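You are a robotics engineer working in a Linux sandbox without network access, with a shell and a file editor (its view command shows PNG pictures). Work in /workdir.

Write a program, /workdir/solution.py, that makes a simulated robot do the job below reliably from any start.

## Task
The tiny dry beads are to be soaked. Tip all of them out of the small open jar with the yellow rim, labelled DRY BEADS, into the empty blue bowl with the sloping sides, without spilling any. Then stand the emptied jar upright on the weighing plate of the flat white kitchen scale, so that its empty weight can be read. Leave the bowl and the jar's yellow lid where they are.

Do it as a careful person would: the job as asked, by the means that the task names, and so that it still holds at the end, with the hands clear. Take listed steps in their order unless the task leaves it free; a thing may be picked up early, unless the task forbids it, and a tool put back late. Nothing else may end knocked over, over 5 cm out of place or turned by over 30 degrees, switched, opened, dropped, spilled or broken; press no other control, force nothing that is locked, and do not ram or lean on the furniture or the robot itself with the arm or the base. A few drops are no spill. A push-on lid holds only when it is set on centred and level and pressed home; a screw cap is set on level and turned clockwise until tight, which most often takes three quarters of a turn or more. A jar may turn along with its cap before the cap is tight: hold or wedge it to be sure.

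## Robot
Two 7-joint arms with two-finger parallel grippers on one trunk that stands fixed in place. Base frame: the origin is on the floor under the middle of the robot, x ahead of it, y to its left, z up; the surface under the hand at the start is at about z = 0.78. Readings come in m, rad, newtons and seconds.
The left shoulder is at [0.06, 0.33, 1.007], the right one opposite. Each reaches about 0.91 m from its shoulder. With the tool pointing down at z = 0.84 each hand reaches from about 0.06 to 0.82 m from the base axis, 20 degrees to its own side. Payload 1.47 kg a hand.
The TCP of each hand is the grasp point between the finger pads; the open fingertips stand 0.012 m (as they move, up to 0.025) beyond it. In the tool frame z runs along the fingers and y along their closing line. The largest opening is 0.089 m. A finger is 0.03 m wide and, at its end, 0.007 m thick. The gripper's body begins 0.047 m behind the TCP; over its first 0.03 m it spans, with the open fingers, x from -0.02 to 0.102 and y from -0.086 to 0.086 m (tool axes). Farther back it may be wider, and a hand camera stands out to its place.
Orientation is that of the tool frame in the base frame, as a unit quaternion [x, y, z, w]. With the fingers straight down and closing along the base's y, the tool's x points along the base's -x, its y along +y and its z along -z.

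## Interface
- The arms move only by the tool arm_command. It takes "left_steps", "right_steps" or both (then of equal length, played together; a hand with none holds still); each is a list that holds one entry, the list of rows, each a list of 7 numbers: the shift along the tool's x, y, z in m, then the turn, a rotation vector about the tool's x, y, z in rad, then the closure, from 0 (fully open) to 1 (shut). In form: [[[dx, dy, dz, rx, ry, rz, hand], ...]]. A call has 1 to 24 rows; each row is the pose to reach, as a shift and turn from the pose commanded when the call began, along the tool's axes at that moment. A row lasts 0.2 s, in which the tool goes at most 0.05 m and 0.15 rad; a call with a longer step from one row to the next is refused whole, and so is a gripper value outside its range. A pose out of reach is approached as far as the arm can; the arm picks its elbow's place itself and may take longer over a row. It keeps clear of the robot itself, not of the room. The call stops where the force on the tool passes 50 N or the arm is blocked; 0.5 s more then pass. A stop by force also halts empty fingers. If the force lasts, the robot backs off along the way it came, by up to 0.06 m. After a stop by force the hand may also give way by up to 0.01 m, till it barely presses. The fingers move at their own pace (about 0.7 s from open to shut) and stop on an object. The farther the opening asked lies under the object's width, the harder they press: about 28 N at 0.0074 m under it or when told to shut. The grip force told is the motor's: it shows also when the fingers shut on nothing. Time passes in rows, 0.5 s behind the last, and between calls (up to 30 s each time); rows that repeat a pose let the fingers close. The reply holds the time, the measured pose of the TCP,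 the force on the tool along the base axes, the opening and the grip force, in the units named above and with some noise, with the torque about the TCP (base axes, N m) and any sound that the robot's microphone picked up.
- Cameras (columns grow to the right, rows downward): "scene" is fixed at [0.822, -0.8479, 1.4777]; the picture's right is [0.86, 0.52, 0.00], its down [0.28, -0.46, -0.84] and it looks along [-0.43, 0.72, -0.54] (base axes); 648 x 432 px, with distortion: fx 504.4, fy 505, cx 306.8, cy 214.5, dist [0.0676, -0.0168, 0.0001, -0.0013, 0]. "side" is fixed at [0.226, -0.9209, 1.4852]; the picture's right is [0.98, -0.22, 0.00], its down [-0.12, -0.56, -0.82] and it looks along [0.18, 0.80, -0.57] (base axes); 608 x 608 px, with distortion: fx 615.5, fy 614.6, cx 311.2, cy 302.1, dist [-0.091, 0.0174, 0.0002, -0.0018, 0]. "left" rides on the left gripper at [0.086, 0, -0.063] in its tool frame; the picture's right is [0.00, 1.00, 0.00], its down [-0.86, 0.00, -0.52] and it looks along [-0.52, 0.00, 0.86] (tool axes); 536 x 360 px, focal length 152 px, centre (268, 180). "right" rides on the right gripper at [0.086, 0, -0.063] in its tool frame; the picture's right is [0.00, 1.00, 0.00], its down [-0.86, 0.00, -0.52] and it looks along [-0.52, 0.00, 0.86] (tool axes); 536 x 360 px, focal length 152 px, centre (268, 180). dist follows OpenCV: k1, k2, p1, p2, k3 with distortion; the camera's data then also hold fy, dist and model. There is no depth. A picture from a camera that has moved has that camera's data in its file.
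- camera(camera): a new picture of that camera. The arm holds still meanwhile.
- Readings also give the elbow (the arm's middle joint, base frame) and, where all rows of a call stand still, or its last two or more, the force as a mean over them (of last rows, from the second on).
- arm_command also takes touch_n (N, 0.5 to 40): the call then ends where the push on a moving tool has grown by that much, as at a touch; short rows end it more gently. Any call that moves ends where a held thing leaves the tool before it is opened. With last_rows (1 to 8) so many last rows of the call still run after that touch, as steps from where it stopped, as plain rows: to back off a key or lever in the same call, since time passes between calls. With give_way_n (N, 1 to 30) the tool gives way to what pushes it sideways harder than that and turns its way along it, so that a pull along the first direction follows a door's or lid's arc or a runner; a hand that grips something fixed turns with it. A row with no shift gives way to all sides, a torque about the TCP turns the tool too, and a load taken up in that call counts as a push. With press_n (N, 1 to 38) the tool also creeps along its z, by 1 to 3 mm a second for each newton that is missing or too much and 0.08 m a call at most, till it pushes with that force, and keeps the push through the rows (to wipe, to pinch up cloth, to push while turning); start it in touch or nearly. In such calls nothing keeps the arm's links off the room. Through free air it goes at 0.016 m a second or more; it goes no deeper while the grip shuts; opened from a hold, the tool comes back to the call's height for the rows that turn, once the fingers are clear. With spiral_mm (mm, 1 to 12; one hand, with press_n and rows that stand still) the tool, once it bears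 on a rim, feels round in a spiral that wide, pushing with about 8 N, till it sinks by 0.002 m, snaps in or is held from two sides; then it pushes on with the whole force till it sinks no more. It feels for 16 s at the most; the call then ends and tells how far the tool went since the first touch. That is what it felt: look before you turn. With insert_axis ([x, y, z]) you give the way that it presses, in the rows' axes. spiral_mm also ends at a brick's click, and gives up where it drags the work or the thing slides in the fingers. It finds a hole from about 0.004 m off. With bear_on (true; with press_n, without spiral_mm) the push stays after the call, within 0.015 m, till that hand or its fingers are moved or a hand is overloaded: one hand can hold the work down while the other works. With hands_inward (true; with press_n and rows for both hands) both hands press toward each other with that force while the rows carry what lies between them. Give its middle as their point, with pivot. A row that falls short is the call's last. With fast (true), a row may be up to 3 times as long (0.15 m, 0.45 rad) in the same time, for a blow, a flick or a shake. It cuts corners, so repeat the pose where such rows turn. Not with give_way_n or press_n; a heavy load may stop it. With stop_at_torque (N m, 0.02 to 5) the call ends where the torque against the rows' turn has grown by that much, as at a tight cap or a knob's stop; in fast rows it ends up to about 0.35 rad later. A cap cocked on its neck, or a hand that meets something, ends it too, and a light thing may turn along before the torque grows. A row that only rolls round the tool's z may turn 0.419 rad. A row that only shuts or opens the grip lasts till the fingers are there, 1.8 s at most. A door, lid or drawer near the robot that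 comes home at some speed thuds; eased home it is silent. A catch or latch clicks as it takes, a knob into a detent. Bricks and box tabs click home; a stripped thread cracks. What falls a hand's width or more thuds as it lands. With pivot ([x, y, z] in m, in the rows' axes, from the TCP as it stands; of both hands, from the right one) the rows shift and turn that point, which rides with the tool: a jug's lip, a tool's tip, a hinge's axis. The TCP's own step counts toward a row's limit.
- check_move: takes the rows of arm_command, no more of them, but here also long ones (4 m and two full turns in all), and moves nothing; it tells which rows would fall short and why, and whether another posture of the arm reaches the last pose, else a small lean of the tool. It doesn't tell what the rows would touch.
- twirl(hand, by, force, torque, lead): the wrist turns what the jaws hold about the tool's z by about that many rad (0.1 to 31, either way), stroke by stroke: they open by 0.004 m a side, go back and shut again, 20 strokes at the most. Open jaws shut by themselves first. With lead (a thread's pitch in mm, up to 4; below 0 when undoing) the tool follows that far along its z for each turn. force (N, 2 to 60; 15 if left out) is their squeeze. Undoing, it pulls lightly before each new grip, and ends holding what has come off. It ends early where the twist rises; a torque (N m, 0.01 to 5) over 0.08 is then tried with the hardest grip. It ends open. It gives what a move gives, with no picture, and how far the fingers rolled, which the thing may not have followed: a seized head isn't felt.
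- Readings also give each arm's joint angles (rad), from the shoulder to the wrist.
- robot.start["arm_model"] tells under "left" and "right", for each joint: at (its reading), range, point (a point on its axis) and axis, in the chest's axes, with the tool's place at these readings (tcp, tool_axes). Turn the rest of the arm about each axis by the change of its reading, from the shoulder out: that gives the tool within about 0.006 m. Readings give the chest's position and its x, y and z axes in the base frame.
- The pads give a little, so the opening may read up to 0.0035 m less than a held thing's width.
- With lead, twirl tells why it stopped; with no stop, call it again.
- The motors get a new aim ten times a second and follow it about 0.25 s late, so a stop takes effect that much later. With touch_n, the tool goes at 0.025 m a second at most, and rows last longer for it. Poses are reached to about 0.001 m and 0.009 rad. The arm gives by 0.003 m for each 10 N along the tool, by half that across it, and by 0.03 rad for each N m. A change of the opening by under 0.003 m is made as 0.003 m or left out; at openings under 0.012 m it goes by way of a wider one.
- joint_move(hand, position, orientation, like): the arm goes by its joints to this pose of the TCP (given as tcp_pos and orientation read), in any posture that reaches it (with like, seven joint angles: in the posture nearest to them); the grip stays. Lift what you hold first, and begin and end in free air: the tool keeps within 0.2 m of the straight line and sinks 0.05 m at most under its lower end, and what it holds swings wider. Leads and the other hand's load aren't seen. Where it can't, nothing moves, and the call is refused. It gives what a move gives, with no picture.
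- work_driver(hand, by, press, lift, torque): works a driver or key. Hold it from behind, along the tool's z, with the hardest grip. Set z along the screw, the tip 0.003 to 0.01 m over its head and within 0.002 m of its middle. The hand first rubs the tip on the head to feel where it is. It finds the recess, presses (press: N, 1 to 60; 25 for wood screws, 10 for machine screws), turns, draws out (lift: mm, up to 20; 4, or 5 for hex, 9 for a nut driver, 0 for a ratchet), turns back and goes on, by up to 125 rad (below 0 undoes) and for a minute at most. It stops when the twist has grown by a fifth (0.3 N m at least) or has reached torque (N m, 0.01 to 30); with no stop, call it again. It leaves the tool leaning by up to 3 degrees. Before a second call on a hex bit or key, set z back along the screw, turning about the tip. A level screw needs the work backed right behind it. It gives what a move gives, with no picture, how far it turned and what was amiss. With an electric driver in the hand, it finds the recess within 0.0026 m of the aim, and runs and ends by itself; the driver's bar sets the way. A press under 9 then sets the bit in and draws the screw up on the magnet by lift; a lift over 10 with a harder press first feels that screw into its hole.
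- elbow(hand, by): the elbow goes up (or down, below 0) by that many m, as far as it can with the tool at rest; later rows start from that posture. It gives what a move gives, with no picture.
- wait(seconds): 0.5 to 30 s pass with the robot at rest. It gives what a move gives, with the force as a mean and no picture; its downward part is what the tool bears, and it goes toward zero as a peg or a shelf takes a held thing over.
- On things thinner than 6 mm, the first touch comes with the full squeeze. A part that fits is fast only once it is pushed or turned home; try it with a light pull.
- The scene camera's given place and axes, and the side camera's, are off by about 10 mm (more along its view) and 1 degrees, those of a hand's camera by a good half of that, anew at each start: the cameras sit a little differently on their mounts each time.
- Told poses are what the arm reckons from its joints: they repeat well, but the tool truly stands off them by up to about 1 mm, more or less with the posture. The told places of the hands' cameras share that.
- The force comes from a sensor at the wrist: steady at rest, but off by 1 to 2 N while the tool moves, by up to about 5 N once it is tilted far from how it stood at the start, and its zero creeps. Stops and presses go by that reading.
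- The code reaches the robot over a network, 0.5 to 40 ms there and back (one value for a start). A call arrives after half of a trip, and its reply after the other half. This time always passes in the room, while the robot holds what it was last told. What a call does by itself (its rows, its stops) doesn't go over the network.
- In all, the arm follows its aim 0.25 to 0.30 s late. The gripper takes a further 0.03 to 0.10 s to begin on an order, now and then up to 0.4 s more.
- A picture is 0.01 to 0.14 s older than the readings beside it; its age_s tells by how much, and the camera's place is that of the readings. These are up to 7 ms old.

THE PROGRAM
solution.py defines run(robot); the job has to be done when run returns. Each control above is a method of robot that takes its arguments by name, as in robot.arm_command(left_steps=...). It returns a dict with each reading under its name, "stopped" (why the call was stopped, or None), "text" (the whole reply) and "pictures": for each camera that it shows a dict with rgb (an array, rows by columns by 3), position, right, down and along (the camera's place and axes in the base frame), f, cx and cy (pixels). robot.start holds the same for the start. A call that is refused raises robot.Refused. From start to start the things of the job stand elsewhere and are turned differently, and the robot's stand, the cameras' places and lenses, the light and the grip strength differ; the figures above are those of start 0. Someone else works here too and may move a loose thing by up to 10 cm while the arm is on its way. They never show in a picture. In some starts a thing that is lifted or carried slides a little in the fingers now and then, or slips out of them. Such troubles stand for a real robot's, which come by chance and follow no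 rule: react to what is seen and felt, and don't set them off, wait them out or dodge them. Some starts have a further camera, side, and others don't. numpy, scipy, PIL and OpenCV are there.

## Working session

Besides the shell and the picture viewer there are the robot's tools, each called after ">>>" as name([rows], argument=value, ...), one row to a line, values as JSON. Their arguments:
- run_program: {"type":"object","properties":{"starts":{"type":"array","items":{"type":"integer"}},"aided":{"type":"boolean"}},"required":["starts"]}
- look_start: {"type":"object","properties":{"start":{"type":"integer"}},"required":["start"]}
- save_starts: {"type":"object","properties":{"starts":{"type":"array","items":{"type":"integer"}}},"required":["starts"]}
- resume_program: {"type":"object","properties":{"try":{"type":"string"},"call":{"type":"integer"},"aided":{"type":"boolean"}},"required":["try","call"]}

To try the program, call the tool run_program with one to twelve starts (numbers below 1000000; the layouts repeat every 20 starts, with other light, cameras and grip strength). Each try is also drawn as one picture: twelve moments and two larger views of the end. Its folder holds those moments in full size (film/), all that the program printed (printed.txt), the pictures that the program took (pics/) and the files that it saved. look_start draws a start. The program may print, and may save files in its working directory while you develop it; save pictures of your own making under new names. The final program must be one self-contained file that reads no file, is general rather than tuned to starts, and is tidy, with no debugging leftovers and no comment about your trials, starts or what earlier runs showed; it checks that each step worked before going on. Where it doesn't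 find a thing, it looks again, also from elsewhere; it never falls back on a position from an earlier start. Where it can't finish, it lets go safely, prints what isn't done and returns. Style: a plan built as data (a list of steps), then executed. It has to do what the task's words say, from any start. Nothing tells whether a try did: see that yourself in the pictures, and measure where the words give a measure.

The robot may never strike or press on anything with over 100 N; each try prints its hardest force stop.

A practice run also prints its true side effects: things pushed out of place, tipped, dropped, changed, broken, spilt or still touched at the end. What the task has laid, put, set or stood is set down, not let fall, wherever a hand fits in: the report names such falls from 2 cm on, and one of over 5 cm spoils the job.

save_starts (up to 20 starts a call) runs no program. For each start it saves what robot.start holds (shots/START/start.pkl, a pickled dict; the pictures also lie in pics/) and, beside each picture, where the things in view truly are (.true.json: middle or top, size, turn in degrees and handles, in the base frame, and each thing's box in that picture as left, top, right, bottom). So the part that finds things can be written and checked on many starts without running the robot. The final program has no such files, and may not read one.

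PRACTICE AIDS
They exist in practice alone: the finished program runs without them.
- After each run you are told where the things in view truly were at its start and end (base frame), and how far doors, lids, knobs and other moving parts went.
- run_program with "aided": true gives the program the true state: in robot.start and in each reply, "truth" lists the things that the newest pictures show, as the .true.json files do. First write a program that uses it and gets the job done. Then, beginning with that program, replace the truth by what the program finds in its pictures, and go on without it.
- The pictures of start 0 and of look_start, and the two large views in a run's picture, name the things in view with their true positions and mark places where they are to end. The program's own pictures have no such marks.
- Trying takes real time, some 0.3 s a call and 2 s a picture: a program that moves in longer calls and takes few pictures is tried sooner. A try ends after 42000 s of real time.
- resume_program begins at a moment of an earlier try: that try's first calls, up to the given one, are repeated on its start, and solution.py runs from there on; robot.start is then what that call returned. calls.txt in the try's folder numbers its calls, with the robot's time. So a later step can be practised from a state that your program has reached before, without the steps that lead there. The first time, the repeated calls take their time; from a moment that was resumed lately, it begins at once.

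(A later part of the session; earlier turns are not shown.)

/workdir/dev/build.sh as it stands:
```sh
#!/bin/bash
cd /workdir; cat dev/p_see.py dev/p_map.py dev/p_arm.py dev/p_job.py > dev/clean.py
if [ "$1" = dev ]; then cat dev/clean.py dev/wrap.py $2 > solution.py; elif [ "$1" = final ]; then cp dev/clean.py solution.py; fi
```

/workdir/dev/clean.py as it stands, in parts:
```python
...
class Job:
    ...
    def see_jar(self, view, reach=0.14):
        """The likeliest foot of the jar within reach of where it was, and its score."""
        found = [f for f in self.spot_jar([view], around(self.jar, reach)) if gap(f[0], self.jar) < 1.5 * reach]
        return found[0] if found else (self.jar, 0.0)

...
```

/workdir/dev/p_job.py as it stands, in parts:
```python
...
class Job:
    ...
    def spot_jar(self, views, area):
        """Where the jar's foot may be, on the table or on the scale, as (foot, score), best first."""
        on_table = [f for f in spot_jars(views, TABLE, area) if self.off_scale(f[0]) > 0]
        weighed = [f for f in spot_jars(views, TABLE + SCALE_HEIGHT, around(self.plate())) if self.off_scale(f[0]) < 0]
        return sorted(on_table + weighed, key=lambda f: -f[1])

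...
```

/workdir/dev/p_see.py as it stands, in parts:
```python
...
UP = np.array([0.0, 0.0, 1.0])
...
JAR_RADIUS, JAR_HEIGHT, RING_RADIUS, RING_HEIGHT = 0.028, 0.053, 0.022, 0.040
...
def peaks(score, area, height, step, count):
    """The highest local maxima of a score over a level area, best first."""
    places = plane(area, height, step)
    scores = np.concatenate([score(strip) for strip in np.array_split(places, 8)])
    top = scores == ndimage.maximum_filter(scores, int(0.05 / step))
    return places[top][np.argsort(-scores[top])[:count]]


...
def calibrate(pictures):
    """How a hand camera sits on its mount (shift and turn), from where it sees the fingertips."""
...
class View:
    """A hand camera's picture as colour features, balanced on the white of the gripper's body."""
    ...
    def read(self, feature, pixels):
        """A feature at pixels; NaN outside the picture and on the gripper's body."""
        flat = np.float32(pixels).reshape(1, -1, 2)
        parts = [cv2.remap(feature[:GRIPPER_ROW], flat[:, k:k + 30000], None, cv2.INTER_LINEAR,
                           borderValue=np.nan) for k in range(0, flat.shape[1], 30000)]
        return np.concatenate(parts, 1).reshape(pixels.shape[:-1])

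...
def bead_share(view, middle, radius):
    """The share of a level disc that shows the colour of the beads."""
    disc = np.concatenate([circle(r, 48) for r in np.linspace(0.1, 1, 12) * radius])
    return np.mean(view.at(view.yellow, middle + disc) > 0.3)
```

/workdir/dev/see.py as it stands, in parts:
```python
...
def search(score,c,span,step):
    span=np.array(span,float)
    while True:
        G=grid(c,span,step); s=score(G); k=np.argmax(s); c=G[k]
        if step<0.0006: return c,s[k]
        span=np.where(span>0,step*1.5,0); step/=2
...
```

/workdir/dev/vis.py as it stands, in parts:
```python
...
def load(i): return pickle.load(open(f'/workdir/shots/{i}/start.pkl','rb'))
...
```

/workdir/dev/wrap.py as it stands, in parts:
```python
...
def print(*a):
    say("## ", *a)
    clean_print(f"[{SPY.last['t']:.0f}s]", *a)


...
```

>>> run_program(starts=[121,122,123,124,125,126], aided=true)

```text
start 121: the program ran to its end; ended at 46 s after 23 calls; force stops 0; side effects: none; picture: runs/011_start121/film.png
truly, at the start (base frame, m): dry beads jar middle [0.299, -0.158, 0.806], turned 66.0 degrees; soaking bowl middle [0.519, 0.135, 0.81], turned -126.0 degrees; kitchen scale pan top [0.835, 0.09, 0.798], turned -90.0 degrees; dry beads jar lid middle [0.43, -0.35, 0.786], turned -90.0 degrees
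truly, at the end (base frame, m): dry beads jar middle [0.299, -0.158, 0.806], turned 66.0 degrees; soaking bowl middle [0.519, 0.135, 0.81], turned -126.0 degrees; kitchen scale pan top [0.835, 0.09, 0.798], turned -90.0 degrees; dry beads jar lid middle [0.43, -0.35, 0.786], turned -90.0 degrees; spoon middle [0.622, -0.24, 0.789], turned -82.0 degrees
truly, parts that move: kitchen scale tare button slides from 0 (shut) to 2 (open) mm: -0 at the start, -0 to -0 on the way, -0 at the end; dial turns from 0 (shut) to 355 (open) degrees: 0 at the start, 0 to 0 on the way, 0 at the end
ne 200, in pooled
    values = evidence(view)
  File "solution.py", line 212, in evidence
    one, middle, other = (view.read(view.yellow, pixels + k * across) for k in (-1, 0, 1))
    ^^^^^^^^^^^^^^^^^^
  File "solution.py", line 212, in <genexpr>
    one, middle, other = (view.read(view.yellow, pixels + k * across) for k in (-1, 0, 1))
                          ~~~~~~~~~^^^^^^^^^^^^^^^^^^^^^^^^^^^^^^^^^^
  File "solution.py", line 190, in read
    return np.concatenate(parts, 1).reshape(pixels.shape[:-1])
           ~~~~~~~~~~~~~~^^^^^^^^^^
ValueError: need at least one array to concatenate

start 122: the program ran to its end; ended at 52 s after 24 calls; force stops 0; side effects: none; picture: runs/011_start122/film.png
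truly, at the start (base frame, m): dry beads jar middle [0.312, -0.269, 0.806], turned -118.0 degrees; soaking bowl middle [0.435, 0.008, 0.81], turned -152.0 degrees; kitchen scale pan top [0.768, 0.078, 0.798], turned -90.0 degrees; dry beads jar lid middle [0.43, -0.3, 0.786], turned -90.0 degrees; spoon middle [0.555, -0.252, 0.789], turned -82.0 degrees
truly, at the end (base frame, m): dry beads jar middle [0.312, -0.269, 0.806], turned -118.0 degrees; soaking bowl middle [0.435, 0.008, 0.81], turned -152.0 degrees; kitchen scale pan top [0.768, 0.078, 0.798], turned -90.0 degrees; dry beads jar lid middle [0.43, -0.3, 0.786], turned -90.0 degrees; spoon middle [0.555, -0.252, 0.789], turned -82.0 degrees; bead bowl middle [0.69, -0.252, 0.808], turned -90.0 degrees; water bead pouch middle [0.647, -0.436, 0.786]; orange tape liner middle [0.635, -0.551, 0.79], its own corners [[0.581, -0.529, 0.79], [0.585, -0.58, 0.79], [0.69, -0.572, 0.79], [0.686, -0.521, 0.79]], 100% lying open; clear phone case middle [0.649, -0.549, 0.785], turned -86.0 degrees; phone middle [0.649, -0.549, 0.785], turned -86.0 degrees
truly, parts that move: kitchen scale tare button slides from 0 (shut) to 2 (open) mm: -0 at the start, -0 to -0 on the way, -0 at the end
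ne 200, in pooled
    values = evidence(view)
  File "solution.py", line 212, in evidence
    one, middle, other = (view.read(view.yellow, pixels + k * across) for k in (-1, 0, 1))
    ^^^^^^^^^^^^^^^^^^
  File "solution.py", line 212, in <genexpr>
    one, middle, other = (view.read(view.yellow, pixels + k * across) for k in (-1, 0, 1))
                          ~~~~~~~~~^^^^^^^^^^^^^^^^^^^^^^^^^^^^^^^^^^
  File "solution.py", line 190, in read
    return np.concatenate(parts, 1).reshape(pixels.shape[:-1])
           ~~~~~~~~~~~~~~^^^^^^^^^^
ValueError: need at least one array to concatenate

start 123: the program ran to its end; ended at 46 s after 21 calls; force stops 0; side effects: none; picture: runs/011_start123/film.png
truly, at the start (base frame, m): dry beads jar middle [0.237, -0.078, 0.806], turned -161.0 degrees; soaking bowl middle [0.361, 0.216, 0.81], turned 28.0 degrees; kitchen scale pan top [0.687, 0.19, 0.798], turned -90.0 degrees; spoon middle [0.474, -0.14, 0.789], turned -82.0 degrees; dry beads jar lid middle [0.38, -0.25, 0.786], turned -90.0 degrees; bead bowl middle [0.609, -0.14, 0.808], turned -90.0 degrees
truly, at the end (base frame, m): dry beads jar middle [0.237, -0.078, 0.806], turned -161.0 degrees; soaking bowl middle [0.361, 0.216, 0.81], turned 28.0 degrees; kitchen scale pan top [0.687, 0.19, 0.798], turned -90.0 degrees; dry beads jar lid middle [0.38, -0.25, 0.786], turned -90.0 degrees; spoon middle [0.474, -0.14, 0.789], turned -82.0 degrees; bead bowl middle [0.609, -0.14, 0.808], turned -90.0 degrees; kitchen scale tare button middle [0.583, 0.135, 0.799], slid to -0.0 (shut 0.0, open 0.002); orange tape liner middle [0.586, -0.501, 0.79], its own corners [[0.531, -0.479, 0.79], [0.535, -0.53, 0.79], [0.64, -0.522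, 0.79], [0.636, -0.471, 0.79]], 100% lying open; clear phone case middle [0.599, -0.499, 0.785], turned -86.0 degrees; phone middle [0.599, -0.499, 0.785], turned -86.0 degrees
truly, parts that move: kitchen scale tare button slides from 0 (shut) to 2 (open) mm: -0 at the start, -0 to -0 on the way, -0 at the end
ne 200, in pooled
    values = evidence(view)
  File "solution.py", line 212, in evidence
    one, middle, other = (view.read(view.yellow, pixels + k * across) for k in (-1, 0, 1))
    ^^^^^^^^^^^^^^^^^^
  File "solution.py", line 212, in <genexpr>
    one, middle, other = (view.read(view.yellow, pixels + k * across) for k in (-1, 0, 1))
                          ~~~~~~~~~^^^^^^^^^^^^^^^^^^^^^^^^^^^^^^^^^^
  File "solution.py", line 190, in read
    return np.concatenate(parts, 1).reshape(pixels.shape[:-1])
           ~~~~~~~~~~~~~~^^^^^^^^^^
ValueError: need at least one array to concatenate

start 124: the program ran to its end; ended at 51 s after 23 calls; force stops 0; side effects: none; picture: runs/011_start124/film.png
truly, at the start (base frame, m): dry beads jar middle [0.276, 0.007, 0.806], turned -21.0 degrees; soaking bowl middle [0.335, -0.15, 0.81], turned -90.0 degrees; kitchen scale pan top [0.738, 0.14, 0.798], turned -90.0 degrees; dry beads jar lid middle [0.43, -0.3, 0.786], turned -90.0 degrees; spoon middle [0.525, -0.19, 0.789], turned -82.0 degrees
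truly, at the end (base frame, m): dry beads jar middle [0.276, 0.007, 0.806], turned -21.0 degrees; soaking bowl middle [0.335, -0.15, 0.81], turned -90.0 degrees; kitchen scale pan top [0.738, 0.14, 0.798], turned -90.0 degrees; spoon middle [0.525, -0.19, 0.789], turned -82.0 degrees; dry beads jar lid middle [0.43, -0.3, 0.786], turned -90.0 degrees; kitchen scale tare button middle [0.634, 0.085, 0.799], slid to -0.0 (shut 0.0, open 0.002); bead bowl middle [0.66, -0.19, 0.808], turned -90.0 degrees
truly, parts that move: kitchen scale tare button slides from 0 (shut) to 2 (open) mm: -0 at the start, -0 to -0 on the way, -0 at the end; dial turns from 0 (shut) to 355 (open) degrees: 0 at the start, 0 to 0 on the way, 0 at the end
ne 200, in pooled
    values = evidence(view)
  File "solution.py", line 212, in evidence
    one, middle, other = (view.read(view.yellow, pixels + k * across) for k in (-1, 0, 1))
    ^^^^^^^^^^^^^^^^^^
  File "solution.py", line 212, in <genexpr>
    one, middle, other = (view.read(view.yellow, pixels + k * across) for k in (-1, 0, 1))
                          ~~~~~~~~~^^^^^^^^^^^^^^^^^^^^^^^^^^^^^^^^^^
  File "solution.py", line 190, in read
    return np.concatenate(parts, 1).reshape(pixels.shape[:-1])
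           ~~~~~~~~~~~~~~^^^^^^^^^^
ValueError: need at least one array to concatenate

start 125: the program ran to its end; ended at 57 s after 25 calls; force stops 0; side effects: none; picture: runs/011_start125/film.png
truly, at the start (base frame, m): dry beads jar middle [0.483, -0.326, 0.806], turned 141.0 degrees; soaking bowl middle [0.404, 0.097, 0.81], turned -146.0 degrees; kitchen scale pan top [0.801, 0.19, 0.798], turned -90.0 degrees; dry beads jar lid middle [0.43, -0.25, 0.786], turned -90.0 degrees
truly, at the end (base frame, m): dry beads jar middle [0.483, -0.326, 0.806], turned 141.0 degrees; soaking bowl middle [0.404, 0.097, 0.81], turned -146.0 degrees; kitchen scale pan top [0.801, 0.19, 0.798], turned -90.0 degrees; dry beads jar lid middle [0.43, -0.25, 0.786], turned -90.0 degrees; water bead pouch middle [0.647, -0.386, 0.786]; spoon middle [0.588, -0.14, 0.789], turned -82.0 degrees; orange tape liner middle [0.636, -0.501, 0.79], its own corners [[0.581, -0.479, 0.79], [0.585, -0.53, 0.79], [0.69, -0.522, 0.79], [0.686, -0.471, 0.79]], 100% lying open; clear phone case middle [0.649, -0.499, 0.785], turned -86.0 degrees; phone middle [0.649, -0.499, 0.785], turned -86.0 degrees; bead bowl middle [0.723, -0.14, 0.808], turned -90.0 degrees; charging pad middle [0.88, -0.265, 0.784], turned -90.0 degrees; rubber hand roller middle [0.85, -0.521, 0.788], turned -86.0 degrees
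truly, parts that move: kitchen scale tare button slides from 0 (shut) to 2 (open) mm: -0 at the start, -0 to -0 on the way, -0 at the end; dial turns from 0 (shut) to 355 (open) degrees: 0 at the start, 0 to 0 on the way, 0 at the end
ne 200, in pooled
    values = evidence(view)
  File "solution.py", line 212, in evidence
    one, middle, other = (view.read(view.yellow, pixels + k * across) for k in (-1, 0, 1))
    ^^^^^^^^^^^^^^^^^^
  File "solution.py", line 212, in <genexpr>
    one, middle, other = (view.read(view.yellow, pixels + k * across) for k in (-1, 0, 1))
                          ~~~~~~~~~^^^^^^^^^^^^^^^^^^^^^^^^^^^^^^^^^^
  File "solution.py", line 190, in read
    return np.concatenate(parts, 1).reshape(pixels.shape[:-1])
           ~~~~~~~~~~~~~~^^^^^^^^^^
ValueError: need at least one array to concatenate

start 126: the program ran to its end; ended at 52 s after 23 calls; force stops 0; side effects: none; picture: runs/011_start126/film.png
truly, at the start (base frame, m): dry beads jar middle [0.475, -0.232, 0.806], turned -116.0 degrees; soaking bowl middle [0.412, 0.098, 0.81], turned -32.0 degrees; kitchen scale pan top [0.834, 0.09, 0.798], turned -90.0 degrees; dry beads jar lid middle [0.43, -0.35, 0.786], turned -90.0 degrees; spoon middle [0.621, -0.24, 0.789], turned -82.0 degrees
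truly, at the end (base frame, m): dry beads jar middle [0.475, -0.232, 0.806], turned -116.0 degrees; soaking bowl middle [0.412, 0.098, 0.81], turned -32.0 degrees; kitchen scale pan top [0.834, 0.09, 0.798], turned -90.0 degrees; dry beads jar lid middle [0.43, -0.35, 0.786], turned -90.0 degrees; spoon middle [0.621, -0.24, 0.789], turned -82.0 degrees; bead bowl middle [0.756, -0.24, 0.808], turned -90.0 degrees; water bead pouch middle [0.647, -0.486, 0.786]; kitchen scale tare button middle [0.73, 0.035, 0.799], slid to -0.0 (shut 0.0, open 0.002); orange tape liner middle [0.635, -0.601, 0.79], its own corners [[0.581, -0.579, 0.79], [0.585, -0.63, 0.79], [0.69, -0.622, 0.79], [0.686, -0.571, 0.79]], 100% lying open; clear phone case middle [0.649, -0.599, 0.785], turned -86.0 degrees; phone middle [0.649, -0.599, 0.785], turned -86.0 degrees; charging pad middle [0.88, -0.365, 0.784], turned -90.0 degrees
truly, parts that move: kitchen scale tare button slides from 0 (shut) to 2 (open) mm: -0 at the start, -0 to -0 on the way, -0 at the end
ne 200, in pooled
    values = evidence(view)
  File "solution.py", line 212, in evidence
    one, middle, other = (view.read(view.yellow, pixels + k * across) for k in (-1, 0, 1))
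    ^^^^^^^^^^^^^^^^^^
  File "solution.py", line 212, in <genexpr>
    one, middle, other = (view.read(view.yellow, pixels + k * across) for k in (-1, 0, 1))
                          ~~~~~~~~~^^^^^^^^^^^^^^^^^^^^^^^^^^^^^^^^^^
  File "solution.py", line 190, in read
    return np.concatenate(parts, 1).reshape(pixels.shape[:-1])
           ~~~~~~~~~~~~~~^^^^^^^^^^
ValueError: need at least one array to concatenate
```

```bash
cd /workdir && sed -i 's/for strip in np.array_split(places, 8)\]/for strip in np.array_split(places, len(places) \/\/ 40 + 1)]/' dev/p_see.py && dev/build.sh dev && python3 - <<'EOF'
import pickle,sys,numpy as np
sys.path.insert(0,'dev')
from clean import *
L=pickle.load(open('runs/009_start120/log.pkl','rb'))
class R: start=None
j=Job(R); m=calibrate([e['pic'] for e in L[:3]]); j.scale=np.array([0.617,0.037,0]); j.jar=np.array([0.402,-0.46,0.78])
for k in (6,7,8): print(j.see_jar(View(L[k]['pic'],m),0.01), j.see_jar(View(L[k]['pic'],m)))
j.jar=np.array([0.72,0.09,0.798])
for k in (23,24): v=View(L[k]['pic'],m); f,s=j.see_jar(v,0.03); print(f,s,bead_share(v,f+RING_HEIGHT*UP,0.012))
EOF
```

```text
(array([ 0.40441667, -0.45958333,  0.78      ]), np.float64(0.9030909538269043)) (array([ 0.40441667, -0.45958333,  0.78      ]), np.float64(0.9030909538269043))
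(array([ 0.4045    , -0.45941667,  0.78      ]), np.float64(0.8325707912445068)) (array([ 0.4045    , -0.45941667,  0.78      ]), np.float64(0.8325707912445068))
(array([ 0.40525   , -0.45866667,  0.78      ]), np.float64(0.39601364731788635)) (array([ 0.40525   , -0.45866667,  0.78      ]), np.float64(0.39601364731788635))
[0.71775    0.09208333 0.798     ] 0.87590092420578 0.0
[0.72033333 0.09358333 0.798     ] 0.8110709190368652 0.0
```

>>> run_program(starts=[121,122,123,124], aided=true)

```text
start 121: the program ran to its end; ended at 140 s after 64 calls; force stops 0; side effects: none; picture: runs/012_start121/film.png
truly, at the start (base frame, m): dry beads jar middle [0.299, -0.158, 0.806], turned 66.0 degrees; soaking bowl middle [0.519, 0.135, 0.81], turned -126.0 degrees; kitchen scale pan top [0.835, 0.09, 0.798], turned -90.0 degrees; dry beads jar lid middle [0.43, -0.35, 0.786], turned -90.0 degrees
truly, at the end (base frame, m): dry beads jar middle [0.836, 0.091, 0.824], turned 119.0 degrees; soaking bowl middle [0.519, 0.135, 0.81], turned -126.0 degrees; kitchen scale pan top [0.835, 0.09, 0.798], turned -90.0 degrees; dry beads jar lid middle [0.43, -0.35, 0.786], turned -90.0 degrees
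truly, parts that move: kitchen scale tare button slides from 0 (shut) to 2 (open) mm: -0 at the start, -0 to -0 on the way, -0 at the end; dial turns from 0 (shut) to 355 (open) degrees: 0 at the start, 0 to 0 on the way, 0 at the end; top craft drawer unit drawer slides from 0 (shut) to 365 (open) mm: 0 at the start, 0 to 0 on the way, 0 at the end
[140s] Done: the beads are in the bowl and the empty jar stands on the scale.

start 122: the program ran to its end; ended at 136 s after 62 calls; force stops 0; side effects: none; picture: runs/012_start122/film.png
truly, at the start (base frame, m): dry beads jar middle [0.312, -0.269, 0.806], turned -118.0 degrees; soaking bowl middle [0.435, 0.008, 0.81], turned -152.0 degrees; kitchen scale pan top [0.768, 0.078, 0.798], turned -90.0 degrees; dry beads jar lid middle [0.43, -0.3, 0.786], turned -90.0 degrees; spoon middle [0.555, -0.252, 0.789], turned -82.0 degrees
truly, at the end (base frame, m): dry beads jar middle [0.768, 0.072, 0.824], turned -31.0 degrees; soaking bowl middle [0.435, 0.008, 0.81], turned -152.0 degrees; kitchen scale pan top [0.768, 0.078, 0.798], turned -90.0 degrees; dry beads jar lid middle [0.43, -0.3, 0.786], turned -90.0 degrees
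truly, parts that move: kitchen scale tare button slides from 0 (shut) to 2 (open) mm: -0 at the start, -0 to -0 on the way, -0 at the end; top craft drawer unit drawer slides from 0 (shut) to 365 (open) mm: 0 at the start, 0 to 0 on the way, 0 at the end
[136s] Done: the beads are in the bowl and the empty jar stands on the scale.

start 123: the program ran to its end; ended at 191 s after 87 calls; force stops 0; side effects: none; picture: runs/012_start123/film.png
truly, at the start (base frame, m): dry beads jar middle [0.237, -0.078, 0.806], turned -161.0 degrees; soaking bowl middle [0.361, 0.216, 0.81], turned 28.0 degrees; kitchen scale pan top [0.687, 0.19, 0.798], turned -90.0 degrees; spoon middle [0.474, -0.14, 0.789], turned -82.0 degrees; dry beads jar lid middle [0.38, -0.25, 0.786], turned -90.0 degrees; bead bowl middle [0.609, -0.14, 0.808], turned -90.0 degrees
truly, at the end (base frame, m): dry beads jar middle [0.687, 0.188, 0.824], turned -21.0 degrees; soaking bowl middle [0.361, 0.216, 0.81], turned 28.0 degrees; kitchen scale pan top [0.687, 0.19, 0.798], turned -90.0 degrees; orange tape liner middle [0.586, -0.501, 0.79], its own corners [[0.531, -0.479, 0.79], [0.535, -0.53, 0.79], [0.64, -0.522, 0.79], [0.636, -0.471, 0.79]], 100% lying open; clear phone case middle [0.599, -0.499, 0.785], turned -86.0 degrees; gift card middle [0.66, 0.53, 0.871], turned -86.0 degrees; phone middle [0.599, -0.499, 0.785], turned -86.0 degrees; dry beads jar lid middle [0.38, -0.25, 0.786], turned -90.0 degrees
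truly, parts that move: kitchen scale tare button slides from 0 (shut) to 2 (open) mm: -0 at the start, -0 to -0 on the way, -0 at the end; top craft drawer unit drawer slides from 0 (shut) to 365 (open) mm: 0 at the start, 0 to 0 on the way, 0 at the end; dial turns from 0 (shut) to 355 (open) degrees: 0 at the start, 0 to 0 on the way, 0 at the end
[56s] Could not tip the beads into the bowl: the jar left the fingers.
[191s] Done: the beads are in the bowl and the empty jar stands on the scale.

start 124: the program ran to its end; ended at 239 s after 113 calls; force stops 0; side effects: none; picture: runs/012_start124/film.png
truly, at the start (base frame, m): dry beads jar middle [0.276, 0.007, 0.806], turned -21.0 degrees; soaking bowl middle [0.335, -0.15, 0.81], turned -90.0 degrees; kitchen scale pan top [0.738, 0.14, 0.798], turned -90.0 degrees; dry beads jar lid middle [0.43, -0.3, 0.786], turned -90.0 degrees; spoon middle [0.525, -0.19, 0.789], turned -82.0 degrees
truly, at the end (base frame, m): dry beads jar middle [0.739, 0.141, 0.824], turned -21.0 degrees; soaking bowl middle [0.335, -0.15, 0.81], turned -90.0 degrees; kitchen scale pan top [0.738, 0.14, 0.798], turned -90.0 degrees; dry beads jar lid middle [0.43, -0.3, 0.786], turned -90.0 degrees
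truly, parts that move: kitchen scale tare button slides from 0 (shut) to 2 (open) mm: -0 at the start, -0 to -0 on the way, -0 at the end; dial turns from 0 (shut) to 355 (open) degrees: 0 at the start, 0 to 0 on the way, 0 at the end; top craft drawer unit drawer slides from 0 (shut) to 365 (open) mm: 0 at the start, 0 to 0 on the way, 0 at the end
[59s] Could not tip the beads into the bowl: the jar left the fingers.
[152s] Could not stand the jar on the scale: the jar left the fingers.
[239s] Done: the beads are in the bowl and the empty jar stands on the scale.
```

```bash
cd /workdir && for s in 123 124; do echo == $s; grep -v "survey\|PIC" runs/012_start$s/trace.txt | cut -c1-250 | sed 's/ w 0.0887//' ; done
```

```text
== 123
             spot_bowl [0.362 0.214 0.839] 0.77 err [ 0.5   -2.333]
             spot_scale [0.586 0.135 0.007] 0.79 err [1.16  0.289]
             spot_jar [ 0.236 -0.078  0.78 ] err [-0.583  0.333] scores 0.44 0.10 0.08 0.08
             plan [('pick up the ', 'l'), ('tip the bead', 'l'), ('stand the ja', 'l'), ('check the re', 'l'), ('clear the ha', '')]
 17   42.3 l  pick_up/close_in/fly: [ 0.339 -0.01   0.975] hd 165 ln 16 w 0.0888 ease 3.03  
 18   45.2 l  pick_up/close_in/fly: [ 0.24  -0.073  0.929] hd 240 ln 42 w 0.0888 ease 1.55  
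             spot_jar [ 0.238 -0.077  0.78 ] err [1.083 0.917] scores 0.94 0.26 0.17 0.16
 20   47.5 l  pick_up/close_in: [ 0.24  -0.073  0.887] hd 240 ln 42 w 0.0888 ease 1.39  
             spot_jar [ 0.238 -0.076  0.78 ] err [1.25 2.  ] scores 0.95
 22   49.3 l  pick_up/close_in: [ 0.241 -0.073  0.857] hd 240 ln 42 w 0.0888 ease 1.28  
             spot_jar [ 0.239 -0.078  0.78 ] err [1.833 0.25 ] scores 0.50
 24   51.7 l  pick_up: [ 0.241 -0.072  0.812] hd 240 ln 42 w 0.0888 ease 1.19  
 25   52.9 l  pick_up: [ 0.24  -0.072  0.812] hd 240 ln 42 w 0.0548 ease 1.20 rel [-1.795  0.355  8.984] tilt 0 
 26   55.6 l  pour/carry: [ 0.344 -0.027  0.852] hd 241 ln 42 w 0.0459 ease 1.71  STOP stopped in row 12 (left hand): the held thing left the tool; the commanded pose is now the measured one
##  Could not tip the beads into the bowl: the jar left the fingers.
 27   56.5 l  make_safe: [ 0.344 -0.027  0.852] hd 241 ln 42 w 0.0888 ease 1.71  
 28   57.9 l  make_safe/rise: [ 0.343 -0.027  0.93 ] hd 241 ln 42 w 0.0888 ease 2.02  
             spot_bowl [0.362 0.213 0.839] 0.77 err [ 1.333 -3.333]
             spot_scale [0.586 0.135 0.001] 0.75 err [1.587 0.316]
             spot_jar [ 0.326 -0.049  0.78 ] err [ 0.917 -2.417] scores 0.34 0.10 0.10 0.07
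             plan [('pick up the ', 'l'), ('tip the bead', 'l'), ('stand the ja', 'l'), ('check the re', 'l'), ('clear the ha', '')]
 45   99.4 l  pick_up/close_in/fly: [0.38  0.015 0.975] hd 172 ln 16 w 0.0888 ease 2.65  
 46  102.4 l  pick_up/close_in/fly: [ 0.327 -0.044  0.93 ] hd 255 ln 42 w 0.0888 ease 1.38  
             spot_jar [ 0.326 -0.045  0.78 ] err [0.917 2.25 ] scores 0.93 0.13 0.12 0.12
 48  104.7 l  pick_up/close_in: [ 0.327 -0.041  0.887] hd 255 ln 42 w 0.0888 ease 1.26  
             spot_jar [ 0.326 -0.045  0.78 ] err [1. 2.] scores 0.90
 50  106.5 l  pick_up/close_in: [ 0.327 -0.04   0.857] hd 255 ln 42 w 0.0888 ease 1.16  
             spot_jar [ 0.326 -0.046  0.78 ] err [1.083 1.   ] scores 0.54
 52  108.9 l  pick_up: [ 0.327 -0.04   0.812] hd 255 ln 42 w 0.0888 ease 1.10  
 53  110.0 l  pick_up: [ 0.327 -0.04   0.812] hd 255 ln 42 w 0.0551 ease 1.10 rel [-2.107 -0.212  9.32 ] tilt 0 
 54  114.0 l  pour/carry: [0.499 0.039 0.836] hd 256 ln 42 w 0.0543 ease 1.79 rel [-1.894  0.258  9.943] tilt 0 
 55  117.7 l  pour/carry: [0.492 0.144 0.904] hd 263 ln 42 w 0.0543 ease 2.12 rel [-2.95  -0.258  9.759] tilt 0 
 56  121.3 l  pour/carry: [0.362 0.241 0.897] hd 270 ln 42 w 0.0543 ease 1.24 rel [-2.516 -0.163 10.007] tilt 0 
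 57        check pour: every row is in reach
 58  124.0 l  pour/aim: [0.363 0.25  0.902] hd 270 ln 2 w 0.0537 ease 1.31 rel [-1.432  0.106 12.448] tilt 40 
             spot_bowl [0.361 0.218 0.839] 0.48 err [0.167 1.833]
 60  125.6 l  pour/aim: [0.362 0.249 0.899] hd 270 ln -18 w 0.0537 ease 1.64 rel [-1.796  0.241 13.198] tilt 60 
             spot_bowl [0.362 0.217 0.839] 0.44 err [1.    0.667]
 62  129.0 l  pour: [0.363 0.237 0.899] hd 270 ln -58 w 0.0537 ease 0.87 rel [-0.897  0.339 12.768] tilt 99 
 63  132.1 l  pour: [0.362 0.231 0.901] hd 270 ln -72 w 0.0537 ease 0.69 rel [-1.601  0.27  12.286] tilt 114 
 64  135.1 l  pour: [0.363 0.224 0.902] hd 270 ln -85 w 0.0537 ease 0.59 rel [-1.521  0.323 12.897] tilt 126 
 65  138.0 l  pour: [0.362 0.218 0.912] hd 270 ln -98 w 0.0537 ease 0.54 rel [-1.767 -0.126 12.173] tilt 143 
 66  140.0 l wait pour: [0.362 0.217 0.912] hd 270 ln -98 w 0.0537 ease 0.54 rel [-1.783 -0.037 12.373] tilt 143 
 67  143.6 l  pour: [0.362 0.246 0.895] hd 270 ln -28 w 0.0537 ease 1.62 rel [-2.219  0.478 11.815] tilt 72 
 68  147.1 l  pour: [0.363 0.241 0.896] hd 270 ln 42 w 0.0537 ease 1.22 rel [ 1.839  0.053 12.569] tilt 6 
 69  151.0 l  weigh/carry: [0.39  0.152 0.909] hd 227 ln 42 w 0.0537 ease 2.32 rel [ 1.637  0.453 12.601] tilt 7 
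 70  154.8 l  weigh/carry: [0.427 0.089 0.877] hd 183 ln 42 w 0.0537 ease 2.86 rel [ 1.517  0.478 12.358] tilt 6 
 71  158.5 l  weigh/carry: [0.482 0.065 0.837] hd 139 ln 42 w 0.0537 ease 1.04 rel [ 1.094  0.326 12.719] tilt 6 
 72  162.3 l  weigh/carry: [0.554 0.083 0.847] hd 96 ln 42 w 0.0537 ease 1.44 rel [ 1.142  0.084 12.221] tilt 7 
 73  166.0 l  weigh/carry: [0.637 0.122 0.86 ] hd 53 ln 42 w 0.0537 ease 2.08 rel [ 5.008 -0.297 12.597] tilt 5 
             spot_scale [ 0.581  0.134 -0.032] 0.85 err [-1.772 -4.365]
 75  169.4 l  weigh/carry: [0.633 0.158 0.847] hd 53 ln 42 w 0.0537 ease 1.89 rel [ 5.151  0.002 12.603] tilt 5 
 76  172.8 l  weigh/carry: [0.649 0.182 0.847] hd 52 ln 42 w 0.0537 ease 1.78 rel [ 4.947  0.172 12.743] tilt 6 
 77  175.9 l  weigh/carry: [0.685 0.186 0.847] hd 53 ln 42 w 0.0537 ease 1.84 rel [ 4.984 -0.123 11.952] tilt 5 
 78  177.3 l  weigh/lower: [0.686 0.186 0.839] hd 53 ln 42 w 0.0537 ease 1.81 rel [ 4.775  0.446 12.809] tilt 5 STOP stopped in row 5 (left hand): the force on the tool changed by as much as was asked; the commanded pose now lies on the row's line, a
 79  178.5 l  weigh/lower: [0.686 0.186 0.839] hd 53 ln 42 w 0.0888 ease 1.81  
 80  179.8 l  weigh/lower/rise: [0.685 0.187 0.93 ] hd 53 ln 42 w 0.0888 ease 1.92  
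             spot_jar [0.685 0.188 0.798] err [-1.997 -0.017] scores 0.94 0.13 0.13 0.10
 82  183.8 l  check_result/look_over/fly: [0.699 0.237 0.933] hd 75 ln -20 w 0.0888 ease 0.90  
 83  184.6 l elbow check_result/look_over/fly: [0.699 0.237 0.932] hd 75 ln -20 w 0.0888 ease 0.90   left hand out of reach, approached as far as the arm can: row 1
             spot_scale [ 0.582  0.132 -0.003] 0.81 err [-1.965 -3.3  ]
             spot_jar [0.686 0.188 0.798] err [-0.715 -0.467] scores 0.96 0.13 0.11 0.11
             bead_share 0.000
 85  187.0 l  check_result/look_over/fly: [0.375 0.262 0.931] hd 75 ln -20 w 0.0888 ease 1.77  
             spot_bowl [0.363 0.216 0.839] 0.83 err [ 1.5 -0.5]
             bead_share 0.562
 87  190.8 l  clear_hands/park/fly: [0.29  0.561 1.079] hd 150 ln -0 w 0.0888 ease 2.94  
##  Done: the beads are in the bowl and the empty jar stands on the scale.
== 124
             spot_bowl [ 0.335 -0.149  0.839] 0.74 err [-0.333  0.833]
             spot_scale [0.634 0.085 0.004] 0.73 err [-0.908  0.282]
             spot_jar [0.273 0.008 0.78 ] err [-2.833  1.167] scores 0.31 0.10 0.07 0.07
             plan [('pick up the ', 'r'), ('tip the bead', 'r'), ('stand the ja', 'r'), ('check the re', 'r'), ('clear the ha', '')]
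 18   43.6 l  pick_up/give_room/park/fly: [0.289 0.56  1.079] hd 150 ln -0 w 0.0889 ease 2.92  
 19   47.7 r  pick_up/close_in/fly: [0.278 0.01  0.929] hd -157 ln 42 w 0.0889 ease 2.66  
 20   48.8 r elbow pick_up/close_in/fly: [0.278 0.01  0.93 ] hd -158 ln 42 w 0.0889 ease 2.66   right hand out of reach, approached as far as the arm can: row 1
             spot_jar [0.279 0.007 0.78 ] err [3.25 0.25] scores 0.83 0.18 0.17 0.15
 22   51.2 r  pick_up/close_in: [0.284 0.009 0.887] hd -157 ln 42 w 0.0889 ease 2.86  
             spot_jar [0.279 0.008 0.78 ] err [3.167 0.75 ] scores 0.92
 24   53.0 r  pick_up/close_in: [0.284 0.009 0.857] hd -157 ln 42 w 0.0889 ease 3.08  
             spot_jar [0.277 0.007 0.78 ] err [1.333 0.083] scores 0.43
 26   55.5 r  pick_up: [0.284 0.009 0.812] hd -157 ln 42 w 0.0889 ease 3.18  
 27   56.7 r  pick_up: [0.284 0.009 0.812] hd -157 ln 42 w 0.0539 ease 3.18 rel [-3.514  0.147  9.309] tilt 0 
 28   58.7 r  pour/carry: [0.362 0.004 0.837] hd -159 ln 42 w 0.0451 ease 2.77  STOP stopped in row 8 (right hand): the held thing left the tool; the commanded pose is now the measured one
##  Could not tip the beads into the bowl: the jar left the fingers.
 29   59.9 r  make_safe: [0.361 0.005 0.837] hd -159 ln 42 w 0.0889 ease 2.77  
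 30   61.3 r  make_safe/rise: [0.362 0.004 0.93 ] hd -159 ln 42 w 0.0889 ease 1.92  
             spot_bowl [ 0.335 -0.149  0.839] 0.74 err [0.    0.833]
             spot_scale [0.634 0.085 0.01 ] 0.75 err [-1.128  0.567]
             spot_jar [ 0.335 -0.002  0.78 ] err [-1.25   0.583] scores 0.18 0.07 0.07 0.07
             plan [('pick up the ', 'r'), ('tip the bead', 'r'), ('stand the ja', 'r'), ('check the re', 'r'), ('clear the ha', '')]
 44   95.5 l  pick_up/give_room/park/fly: [0.291 0.56  1.08 ] hd 150 ln 0 w 0.0889 ease 2.95  
 45   99.5 r  pick_up/close_in/fly: [0.334 0.    0.928] hd -38 ln 42 w 0.0889 ease 1.97  
             spot_jar [ 0.334 -0.001  0.78 ] err [-1.583  1.667] scores 0.88 0.19 0.12 0.08
 47  101.9 r  pick_up/close_in: [0.33  0.001 0.887] hd -37 ln 42 w 0.0889 ease 1.97  
             spot_jar [ 0.335 -0.001  0.78 ] err [-1.167  1.5  ] scores 0.80 0.01 0.01
 49  103.7 r  pick_up/close_in: [0.331 0.002 0.857] hd -37 ln 42 w 0.0889 ease 1.94  
             spot_jar [ 0.336 -0.003  0.78 ] err [0.083 0.167] scores 0.46 0.05
 51  106.2 r  pick_up: [0.331 0.003 0.812] hd -37 ln 42 w 0.0889 ease 1.91  
 52  107.4 r  pick_up: [0.33  0.002 0.812] hd -38 ln 42 w 0.0552 ease 1.90 rel [-1.658  0.103  8.797] tilt 0 
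 53  110.8 r  pour/carry: [ 0.446 -0.054  0.847] hd -38 ln 42 w 0.0543 ease 1.86 rel [ 6.313 -0.11  14.083] tilt 0 
 54  114.2 r  pour/carry: [ 0.451 -0.103  0.881] hd -38 ln 42 w 0.0543 ease 1.84 rel [ 5.787  0.109 14.743] tilt 1 
 55  117.6 r  pour/carry: [ 0.312 -0.132  0.897] hd -37 ln 42 w 0.0543 ease 1.34 rel [ 5.891  0.347 14.58 ] tilt 1 
 56        check pour: every row is in reach
 57  120.4 r  pour/aim: [ 0.306 -0.126  0.904] hd -37 ln 2 w 0.0543 ease 1.38 rel [ 5.39   0.08  14.401] tilt 40 
             spot_bowl [ 0.333 -0.148  0.839] 0.51 err [-2.     2.333]
 59  122.2 r  pour/aim: [ 0.307 -0.128  0.898] hd -38 ln -18 w 0.0543 ease 1.68 rel [ 4.693  0.214 14.562] tilt 60 
             spot_bowl [ 0.331 -0.147  0.839] 0.35 err [-3.833  2.833]
 61  125.7 r  pour: [ 0.316 -0.134  0.898] hd -37 ln -58 w 0.0537 ease 0.91 rel [ 4.553  0.705 13.529] tilt 97 
 62  128.9 r  pour: [ 0.32  -0.139  0.901] hd -37 ln -72 w 0.0537 ease 0.72 rel [ 4.023  0.041 13.542] tilt 111 
 63  131.9 r  pour: [ 0.326 -0.142  0.901] hd -37 ln -85 w 0.0537 ease 0.60 rel [ 3.916 -0.171 13.933] tilt 124 
 64  134.9 r  pour: [ 0.331 -0.146  0.912] hd -38 ln -98 w 0.0537 ease 0.56 rel [ 3.784  0.794 13.901] tilt 138 
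 65  136.9 r wait pour: [ 0.331 -0.146  0.912] hd -38 ln -98 w 0.0537 ease 0.56 rel [ 3.721  0.772 13.744] tilt 137 
 66  140.6 r  pour: [ 0.308 -0.128  0.896] hd -38 ln -28 w 0.0537 ease 1.66 rel [ 2.947  0.399 14.953] tilt 71 
 67  144.0 r  pour: [ 0.312 -0.132  0.895] hd -37 ln 42 w 0.0537 ease 1.35 rel [ 2.882 -0.295 15.875] tilt 4 
 68  147.6 r  weigh/carry: [0.344 0.054 0.837] hd -11 ln 42 w 0.0537 ease 1.57 rel [ 3.164 -0.832 15.986] tilt 4 
 69  151.0 r  weigh/carry: [0.465 0.145 0.837] hd 5 ln 42 w 0.0537 ease 0.98 rel [ 3.294 -0.205 15.805] tilt 3 
 70  152.4 r  weigh/carry: [0.524 0.148 0.837] hd 6 ln 42 w 0.046 ease 0.82  STOP stopped in row 5 (right hand): the held thing left the tool; the commanded pose is now the measured one
##  Could not stand the jar on the scale: the jar left the fingers.
 71  153.8 r  make_safe: [0.524 0.148 0.837] hd 6 ln 42 w 0.0884 ease 0.82  
 72  155.2 r  make_safe/rise: [0.524 0.147 0.929] hd 6 ln 42 w 0.0884 ease 1.03  
             spot_bowl [ 0.335 -0.149  0.839] 0.74 err [0.    1.167]
             spot_scale [0.634 0.085 0.006] 0.75 err [-0.988  0.119]
             spot_jar [0.486 0.147 0.78 ] err [-0.333 -0.833] scores 0.44 0.16 0.07 0.07
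             plan [('pick up the ', 'l'), ('stand the ja', 'l'), ('check the re', 'l'), ('clear the ha', '')]
 86  189.4 l  pick_up/close_in/fly: [0.486 0.142 0.929] hd 90 ln 42 w 0.0889 ease 1.96  
 87  190.6 l elbow pick_up/close_in/fly: [0.486 0.141 0.929] hd 90 ln 42 w 0.0889 ease 1.95   left hand out of reach, approached as far as the arm can: row 1
             spot_jar [0.485 0.146 0.78 ] err [-0.917 -2.167] scores 0.91 0.19 0.17 0.15
 89  192.9 l  pick_up/close_in: [0.485 0.142 0.887] hd 90 ln 42 w 0.0889 ease 2.80  
             spot_jar [0.485 0.145 0.78 ] err [-1.083 -2.583] scores 0.86 0.01 0.01
 91  194.8 l  pick_up/close_in: [0.485 0.141 0.857] hd 90 ln 42 w 0.0889 ease 3.01  
             spot_jar [0.485 0.145 0.78 ] err [-1.167 -2.667] scores 0.57 0.08
 93  197.3 l  pick_up: [0.485 0.14  0.812] hd 90 ln 42 w 0.0889 ease 2.80  
 94  198.5 l  pick_up: [0.485 0.14  0.812] hd 90 ln 42 w 0.0548 ease 2.80 rel [-2.144 -0.744  9.305] tilt 0 
 95  201.9 l  weigh/carry: [0.507 0.005 0.837] hd 70 ln 42 w 0.0539 ease 2.62 rel [-2.931 -1.074 10.872] tilt 1 
 96  205.3 l  weigh/carry: [ 0.572 -0.031  0.857] hd 55 ln 42 w 0.0537 ease 1.79 rel [ 0.586 -1.068 10.856] tilt 2 
 97  208.7 l  weigh/carry: [0.686 0.072 0.86 ] hd 52 ln 42 w 0.0537 ease 1.72 rel [ 0.719  0.09  11.056] tilt 3 
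             spot_scale [0.631 0.08  0.006] 0.80 err [-4.218 -4.777]
 99  212.2 l  weigh/carry: [0.701 0.094 0.848] hd 53 ln 42 w 0.0537 ease 1.71 rel [-0.028  0.03  11.597] tilt 3 
100  215.6 l  weigh/carry: [0.719 0.116 0.847] hd 53 ln 42 w 0.0537 ease 1.64 rel [ 0.571 -0.279 10.922] tilt 3 
101  218.8 l  weigh/carry: [0.734 0.135 0.848] hd 52 ln 42 w 0.0537 ease 1.55 rel [ 4.383  0.421 11.503] tilt 5 
102  220.2 l  weigh/lower: [0.734 0.136 0.837] hd 53 ln 42 w 0.0537 ease 1.55 rel [ 4.175  0.134 11.586] tilt 4 STOP stopped in row 5 (left hand): the force on the tool changed by as much as was asked; the commanded pose now lies on the row's line, a
103  221.4 l  weigh/lower: [0.734 0.136 0.837] hd 53 ln 42 w 0.0889 ease 1.55  
104  222.8 l  weigh/lower/rise: [0.734 0.136 0.929] hd 52 ln 42 w 0.0889 ease 1.38  
             spot_jar [0.737 0.139 0.798] err [-2.072 -2.298] scores 0.84 0.15 0.10 0.07
106  225.9 l  check_result/look_over/fly: [0.467 0.229 0.961] hd 75 ln 0 w 0.0889 ease 2.17  
107  228.9 l  check_result/look_over/fly: [0.731 0.19  0.932] hd 98 ln -20 w 0.0889 ease 0.92  
108  229.8 l elbow check_result/look_over/fly: [0.73  0.191 0.931] hd 98 ln -20 w 0.0889 ease 0.95   left hand out of reach, approached as far as the arm can: row 1
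             spot_scale [0.633 0.081 0.01 ] 0.80 err [-2.69  -2.496]
             spot_jar [0.738 0.14  0.798] err [-1.024 -1.496] scores 0.75 0.08 0.08 0.08
             bead_share 0.000
110  233.8 l  check_result/look_over/fly: [ 0.328 -0.099  0.932] hd 98 ln -20 w 0.0889 ease 0.97  
             spot_bowl [ 0.335 -0.152  0.839] 0.78 err [-0.167 -2.333]
             bead_share 0.170
112  236.7 l  clear_hands/park/fly: [0.474 0.251 1.   ] hd 122 ln -11 w 0.0889 ease 2.11  
113  239.4 l  clear_hands/park/fly: [0.289 0.56  1.08 ] hd 150 ln 0 w 0.0889 ease 2.94  
##  Done: the beads are in the bowl and the empty jar stands on the scale.
```

```bash
cd /workdir && cat > dev/digest.py <<'EOF'
"""digest.py RUNPREFIX : one line of figures per try, from the dev trace"""
import sys,glob,re,numpy as np
for d in sorted(sum((glob.glob(f'/workdir/runs/{p}_start*') for p in sys.argv[1:]),[])):
    try: T=open(d+'/trace.txt').read().split('\n')
    except OSError: continue
    where=''; sc={}; ease=9; slide=0; first=None; notes=[]; held=None
    for l in T:
        m=re.search(r'PIC \d+ \w+ (\S+)',l)
        if m: where=m[1]; continue
        m=re.match(r'\s+spot_jar.*?scores ([\d.-]+)',l)
        key=where.split('/')[-1] if 'check' not in where else 'end'
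        if m: sc.setdefault('jar:'+key,[]).append(float(m[1]))
        m=re.match(r'\s+spot_(bowl|scale) \[.*?\] ([\d.-]+) (?:err \[(.*?)\])?',l)
        if m: sc.setdefault(m[1]+':'+key,[]).append(float(m[2]))
        m=re.match(r'\s+bead_share ([\d.]+)',l)
        if m: sc.setdefault('beads',[]).append(float(m[1]))
        m=re.match(r'\s*(\d+)\s+([\d.]+) (\w) (.*?): \[(.*?)\].*ease ([\d.-]+)(?: rel \[(.*?)\] tilt (\d+))?',l)
        if m:
            ease=min(ease,float(m[6]))
            if m[7]:
                r=np.array(m[7].split(),float)
                if first is None: first=r; held=float(m[2])
                slide=max(slide,np.linalg.norm(r-first))
            else: first=None
            if 'left the tool' in l: notes.append(f"SLIP#{m[1]} {float(m[2])-held:.0f}s z{float(m[5].split()[2]):.3f} {m[4].strip()}")
            elif 'STOP' in l and 'lower' not in l: notes.append(f"STOP#{m[1]} {m[4].strip()}")
            elif ('out of reach' in l or 'would meet' in l) and 'elbow' not in m[4]: notes.append(f"SHORT#{m[1]} {m[4].strip()}")
        if l.startswith('!!'): notes.append(re.sub(r'\s+',' ',l)[3:110])
        if 'check pour' in l and 'every row' not in l: notes.append('CHECK')
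        if ' plan [' in l: notes.append('plan '+''.join(re.findall(r"'(?:pick|tip).*?', '(\w)'",l)))
    f=lambda k:f"{min(sc[k]):.2f}" if k in sc else '-'
    print(d.split('/')[-1],f"jar {f('jar:survey')}/{f('jar:close_in')}/{f('jar:lower')}/{f('jar:end')} bowl {f('bowl:survey')}/{f('bowl:aim')} scale {f('scale:survey')}/{f('scale:weigh')} beads {sc.get('beads')} ease {ease:.2f} slide {slide:.0f} |",'; '.join(notes))
EOF
python3 dev/digest.py 012
```

```text
012_start121 jar 0.46/0.42/0.72/0.66 bowl 0.74/0.40 scale 0.81/0.69 beads [0.0, 0.582] ease 0.47 slide 8 | plan ll
012_start122 jar 0.31/0.63/0.85/0.80 bowl 0.66/0.45 scale 0.78/0.74 beads [0.0, 0.352] ease 0.97 slide 5 | plan ll
012_start123 jar 0.34/0.50/0.94/0.96 bowl 0.77/0.44 scale 0.75/0.85 beads [0.0, 0.562] ease 0.54 slide 8 | plan ll; SLIP#26 3s z0.852 pour/carry; plan ll
012_start124 jar 0.18/0.43/0.84/0.75 bowl 0.74/0.35 scale 0.73/0.80 beads [0.0, 0.17] ease 0.56 slide 10 | plan rr; SLIP#28 2s z0.837 pour/carry; plan rr; SLIP#70 45s z0.837 weigh/carry; plan l
```

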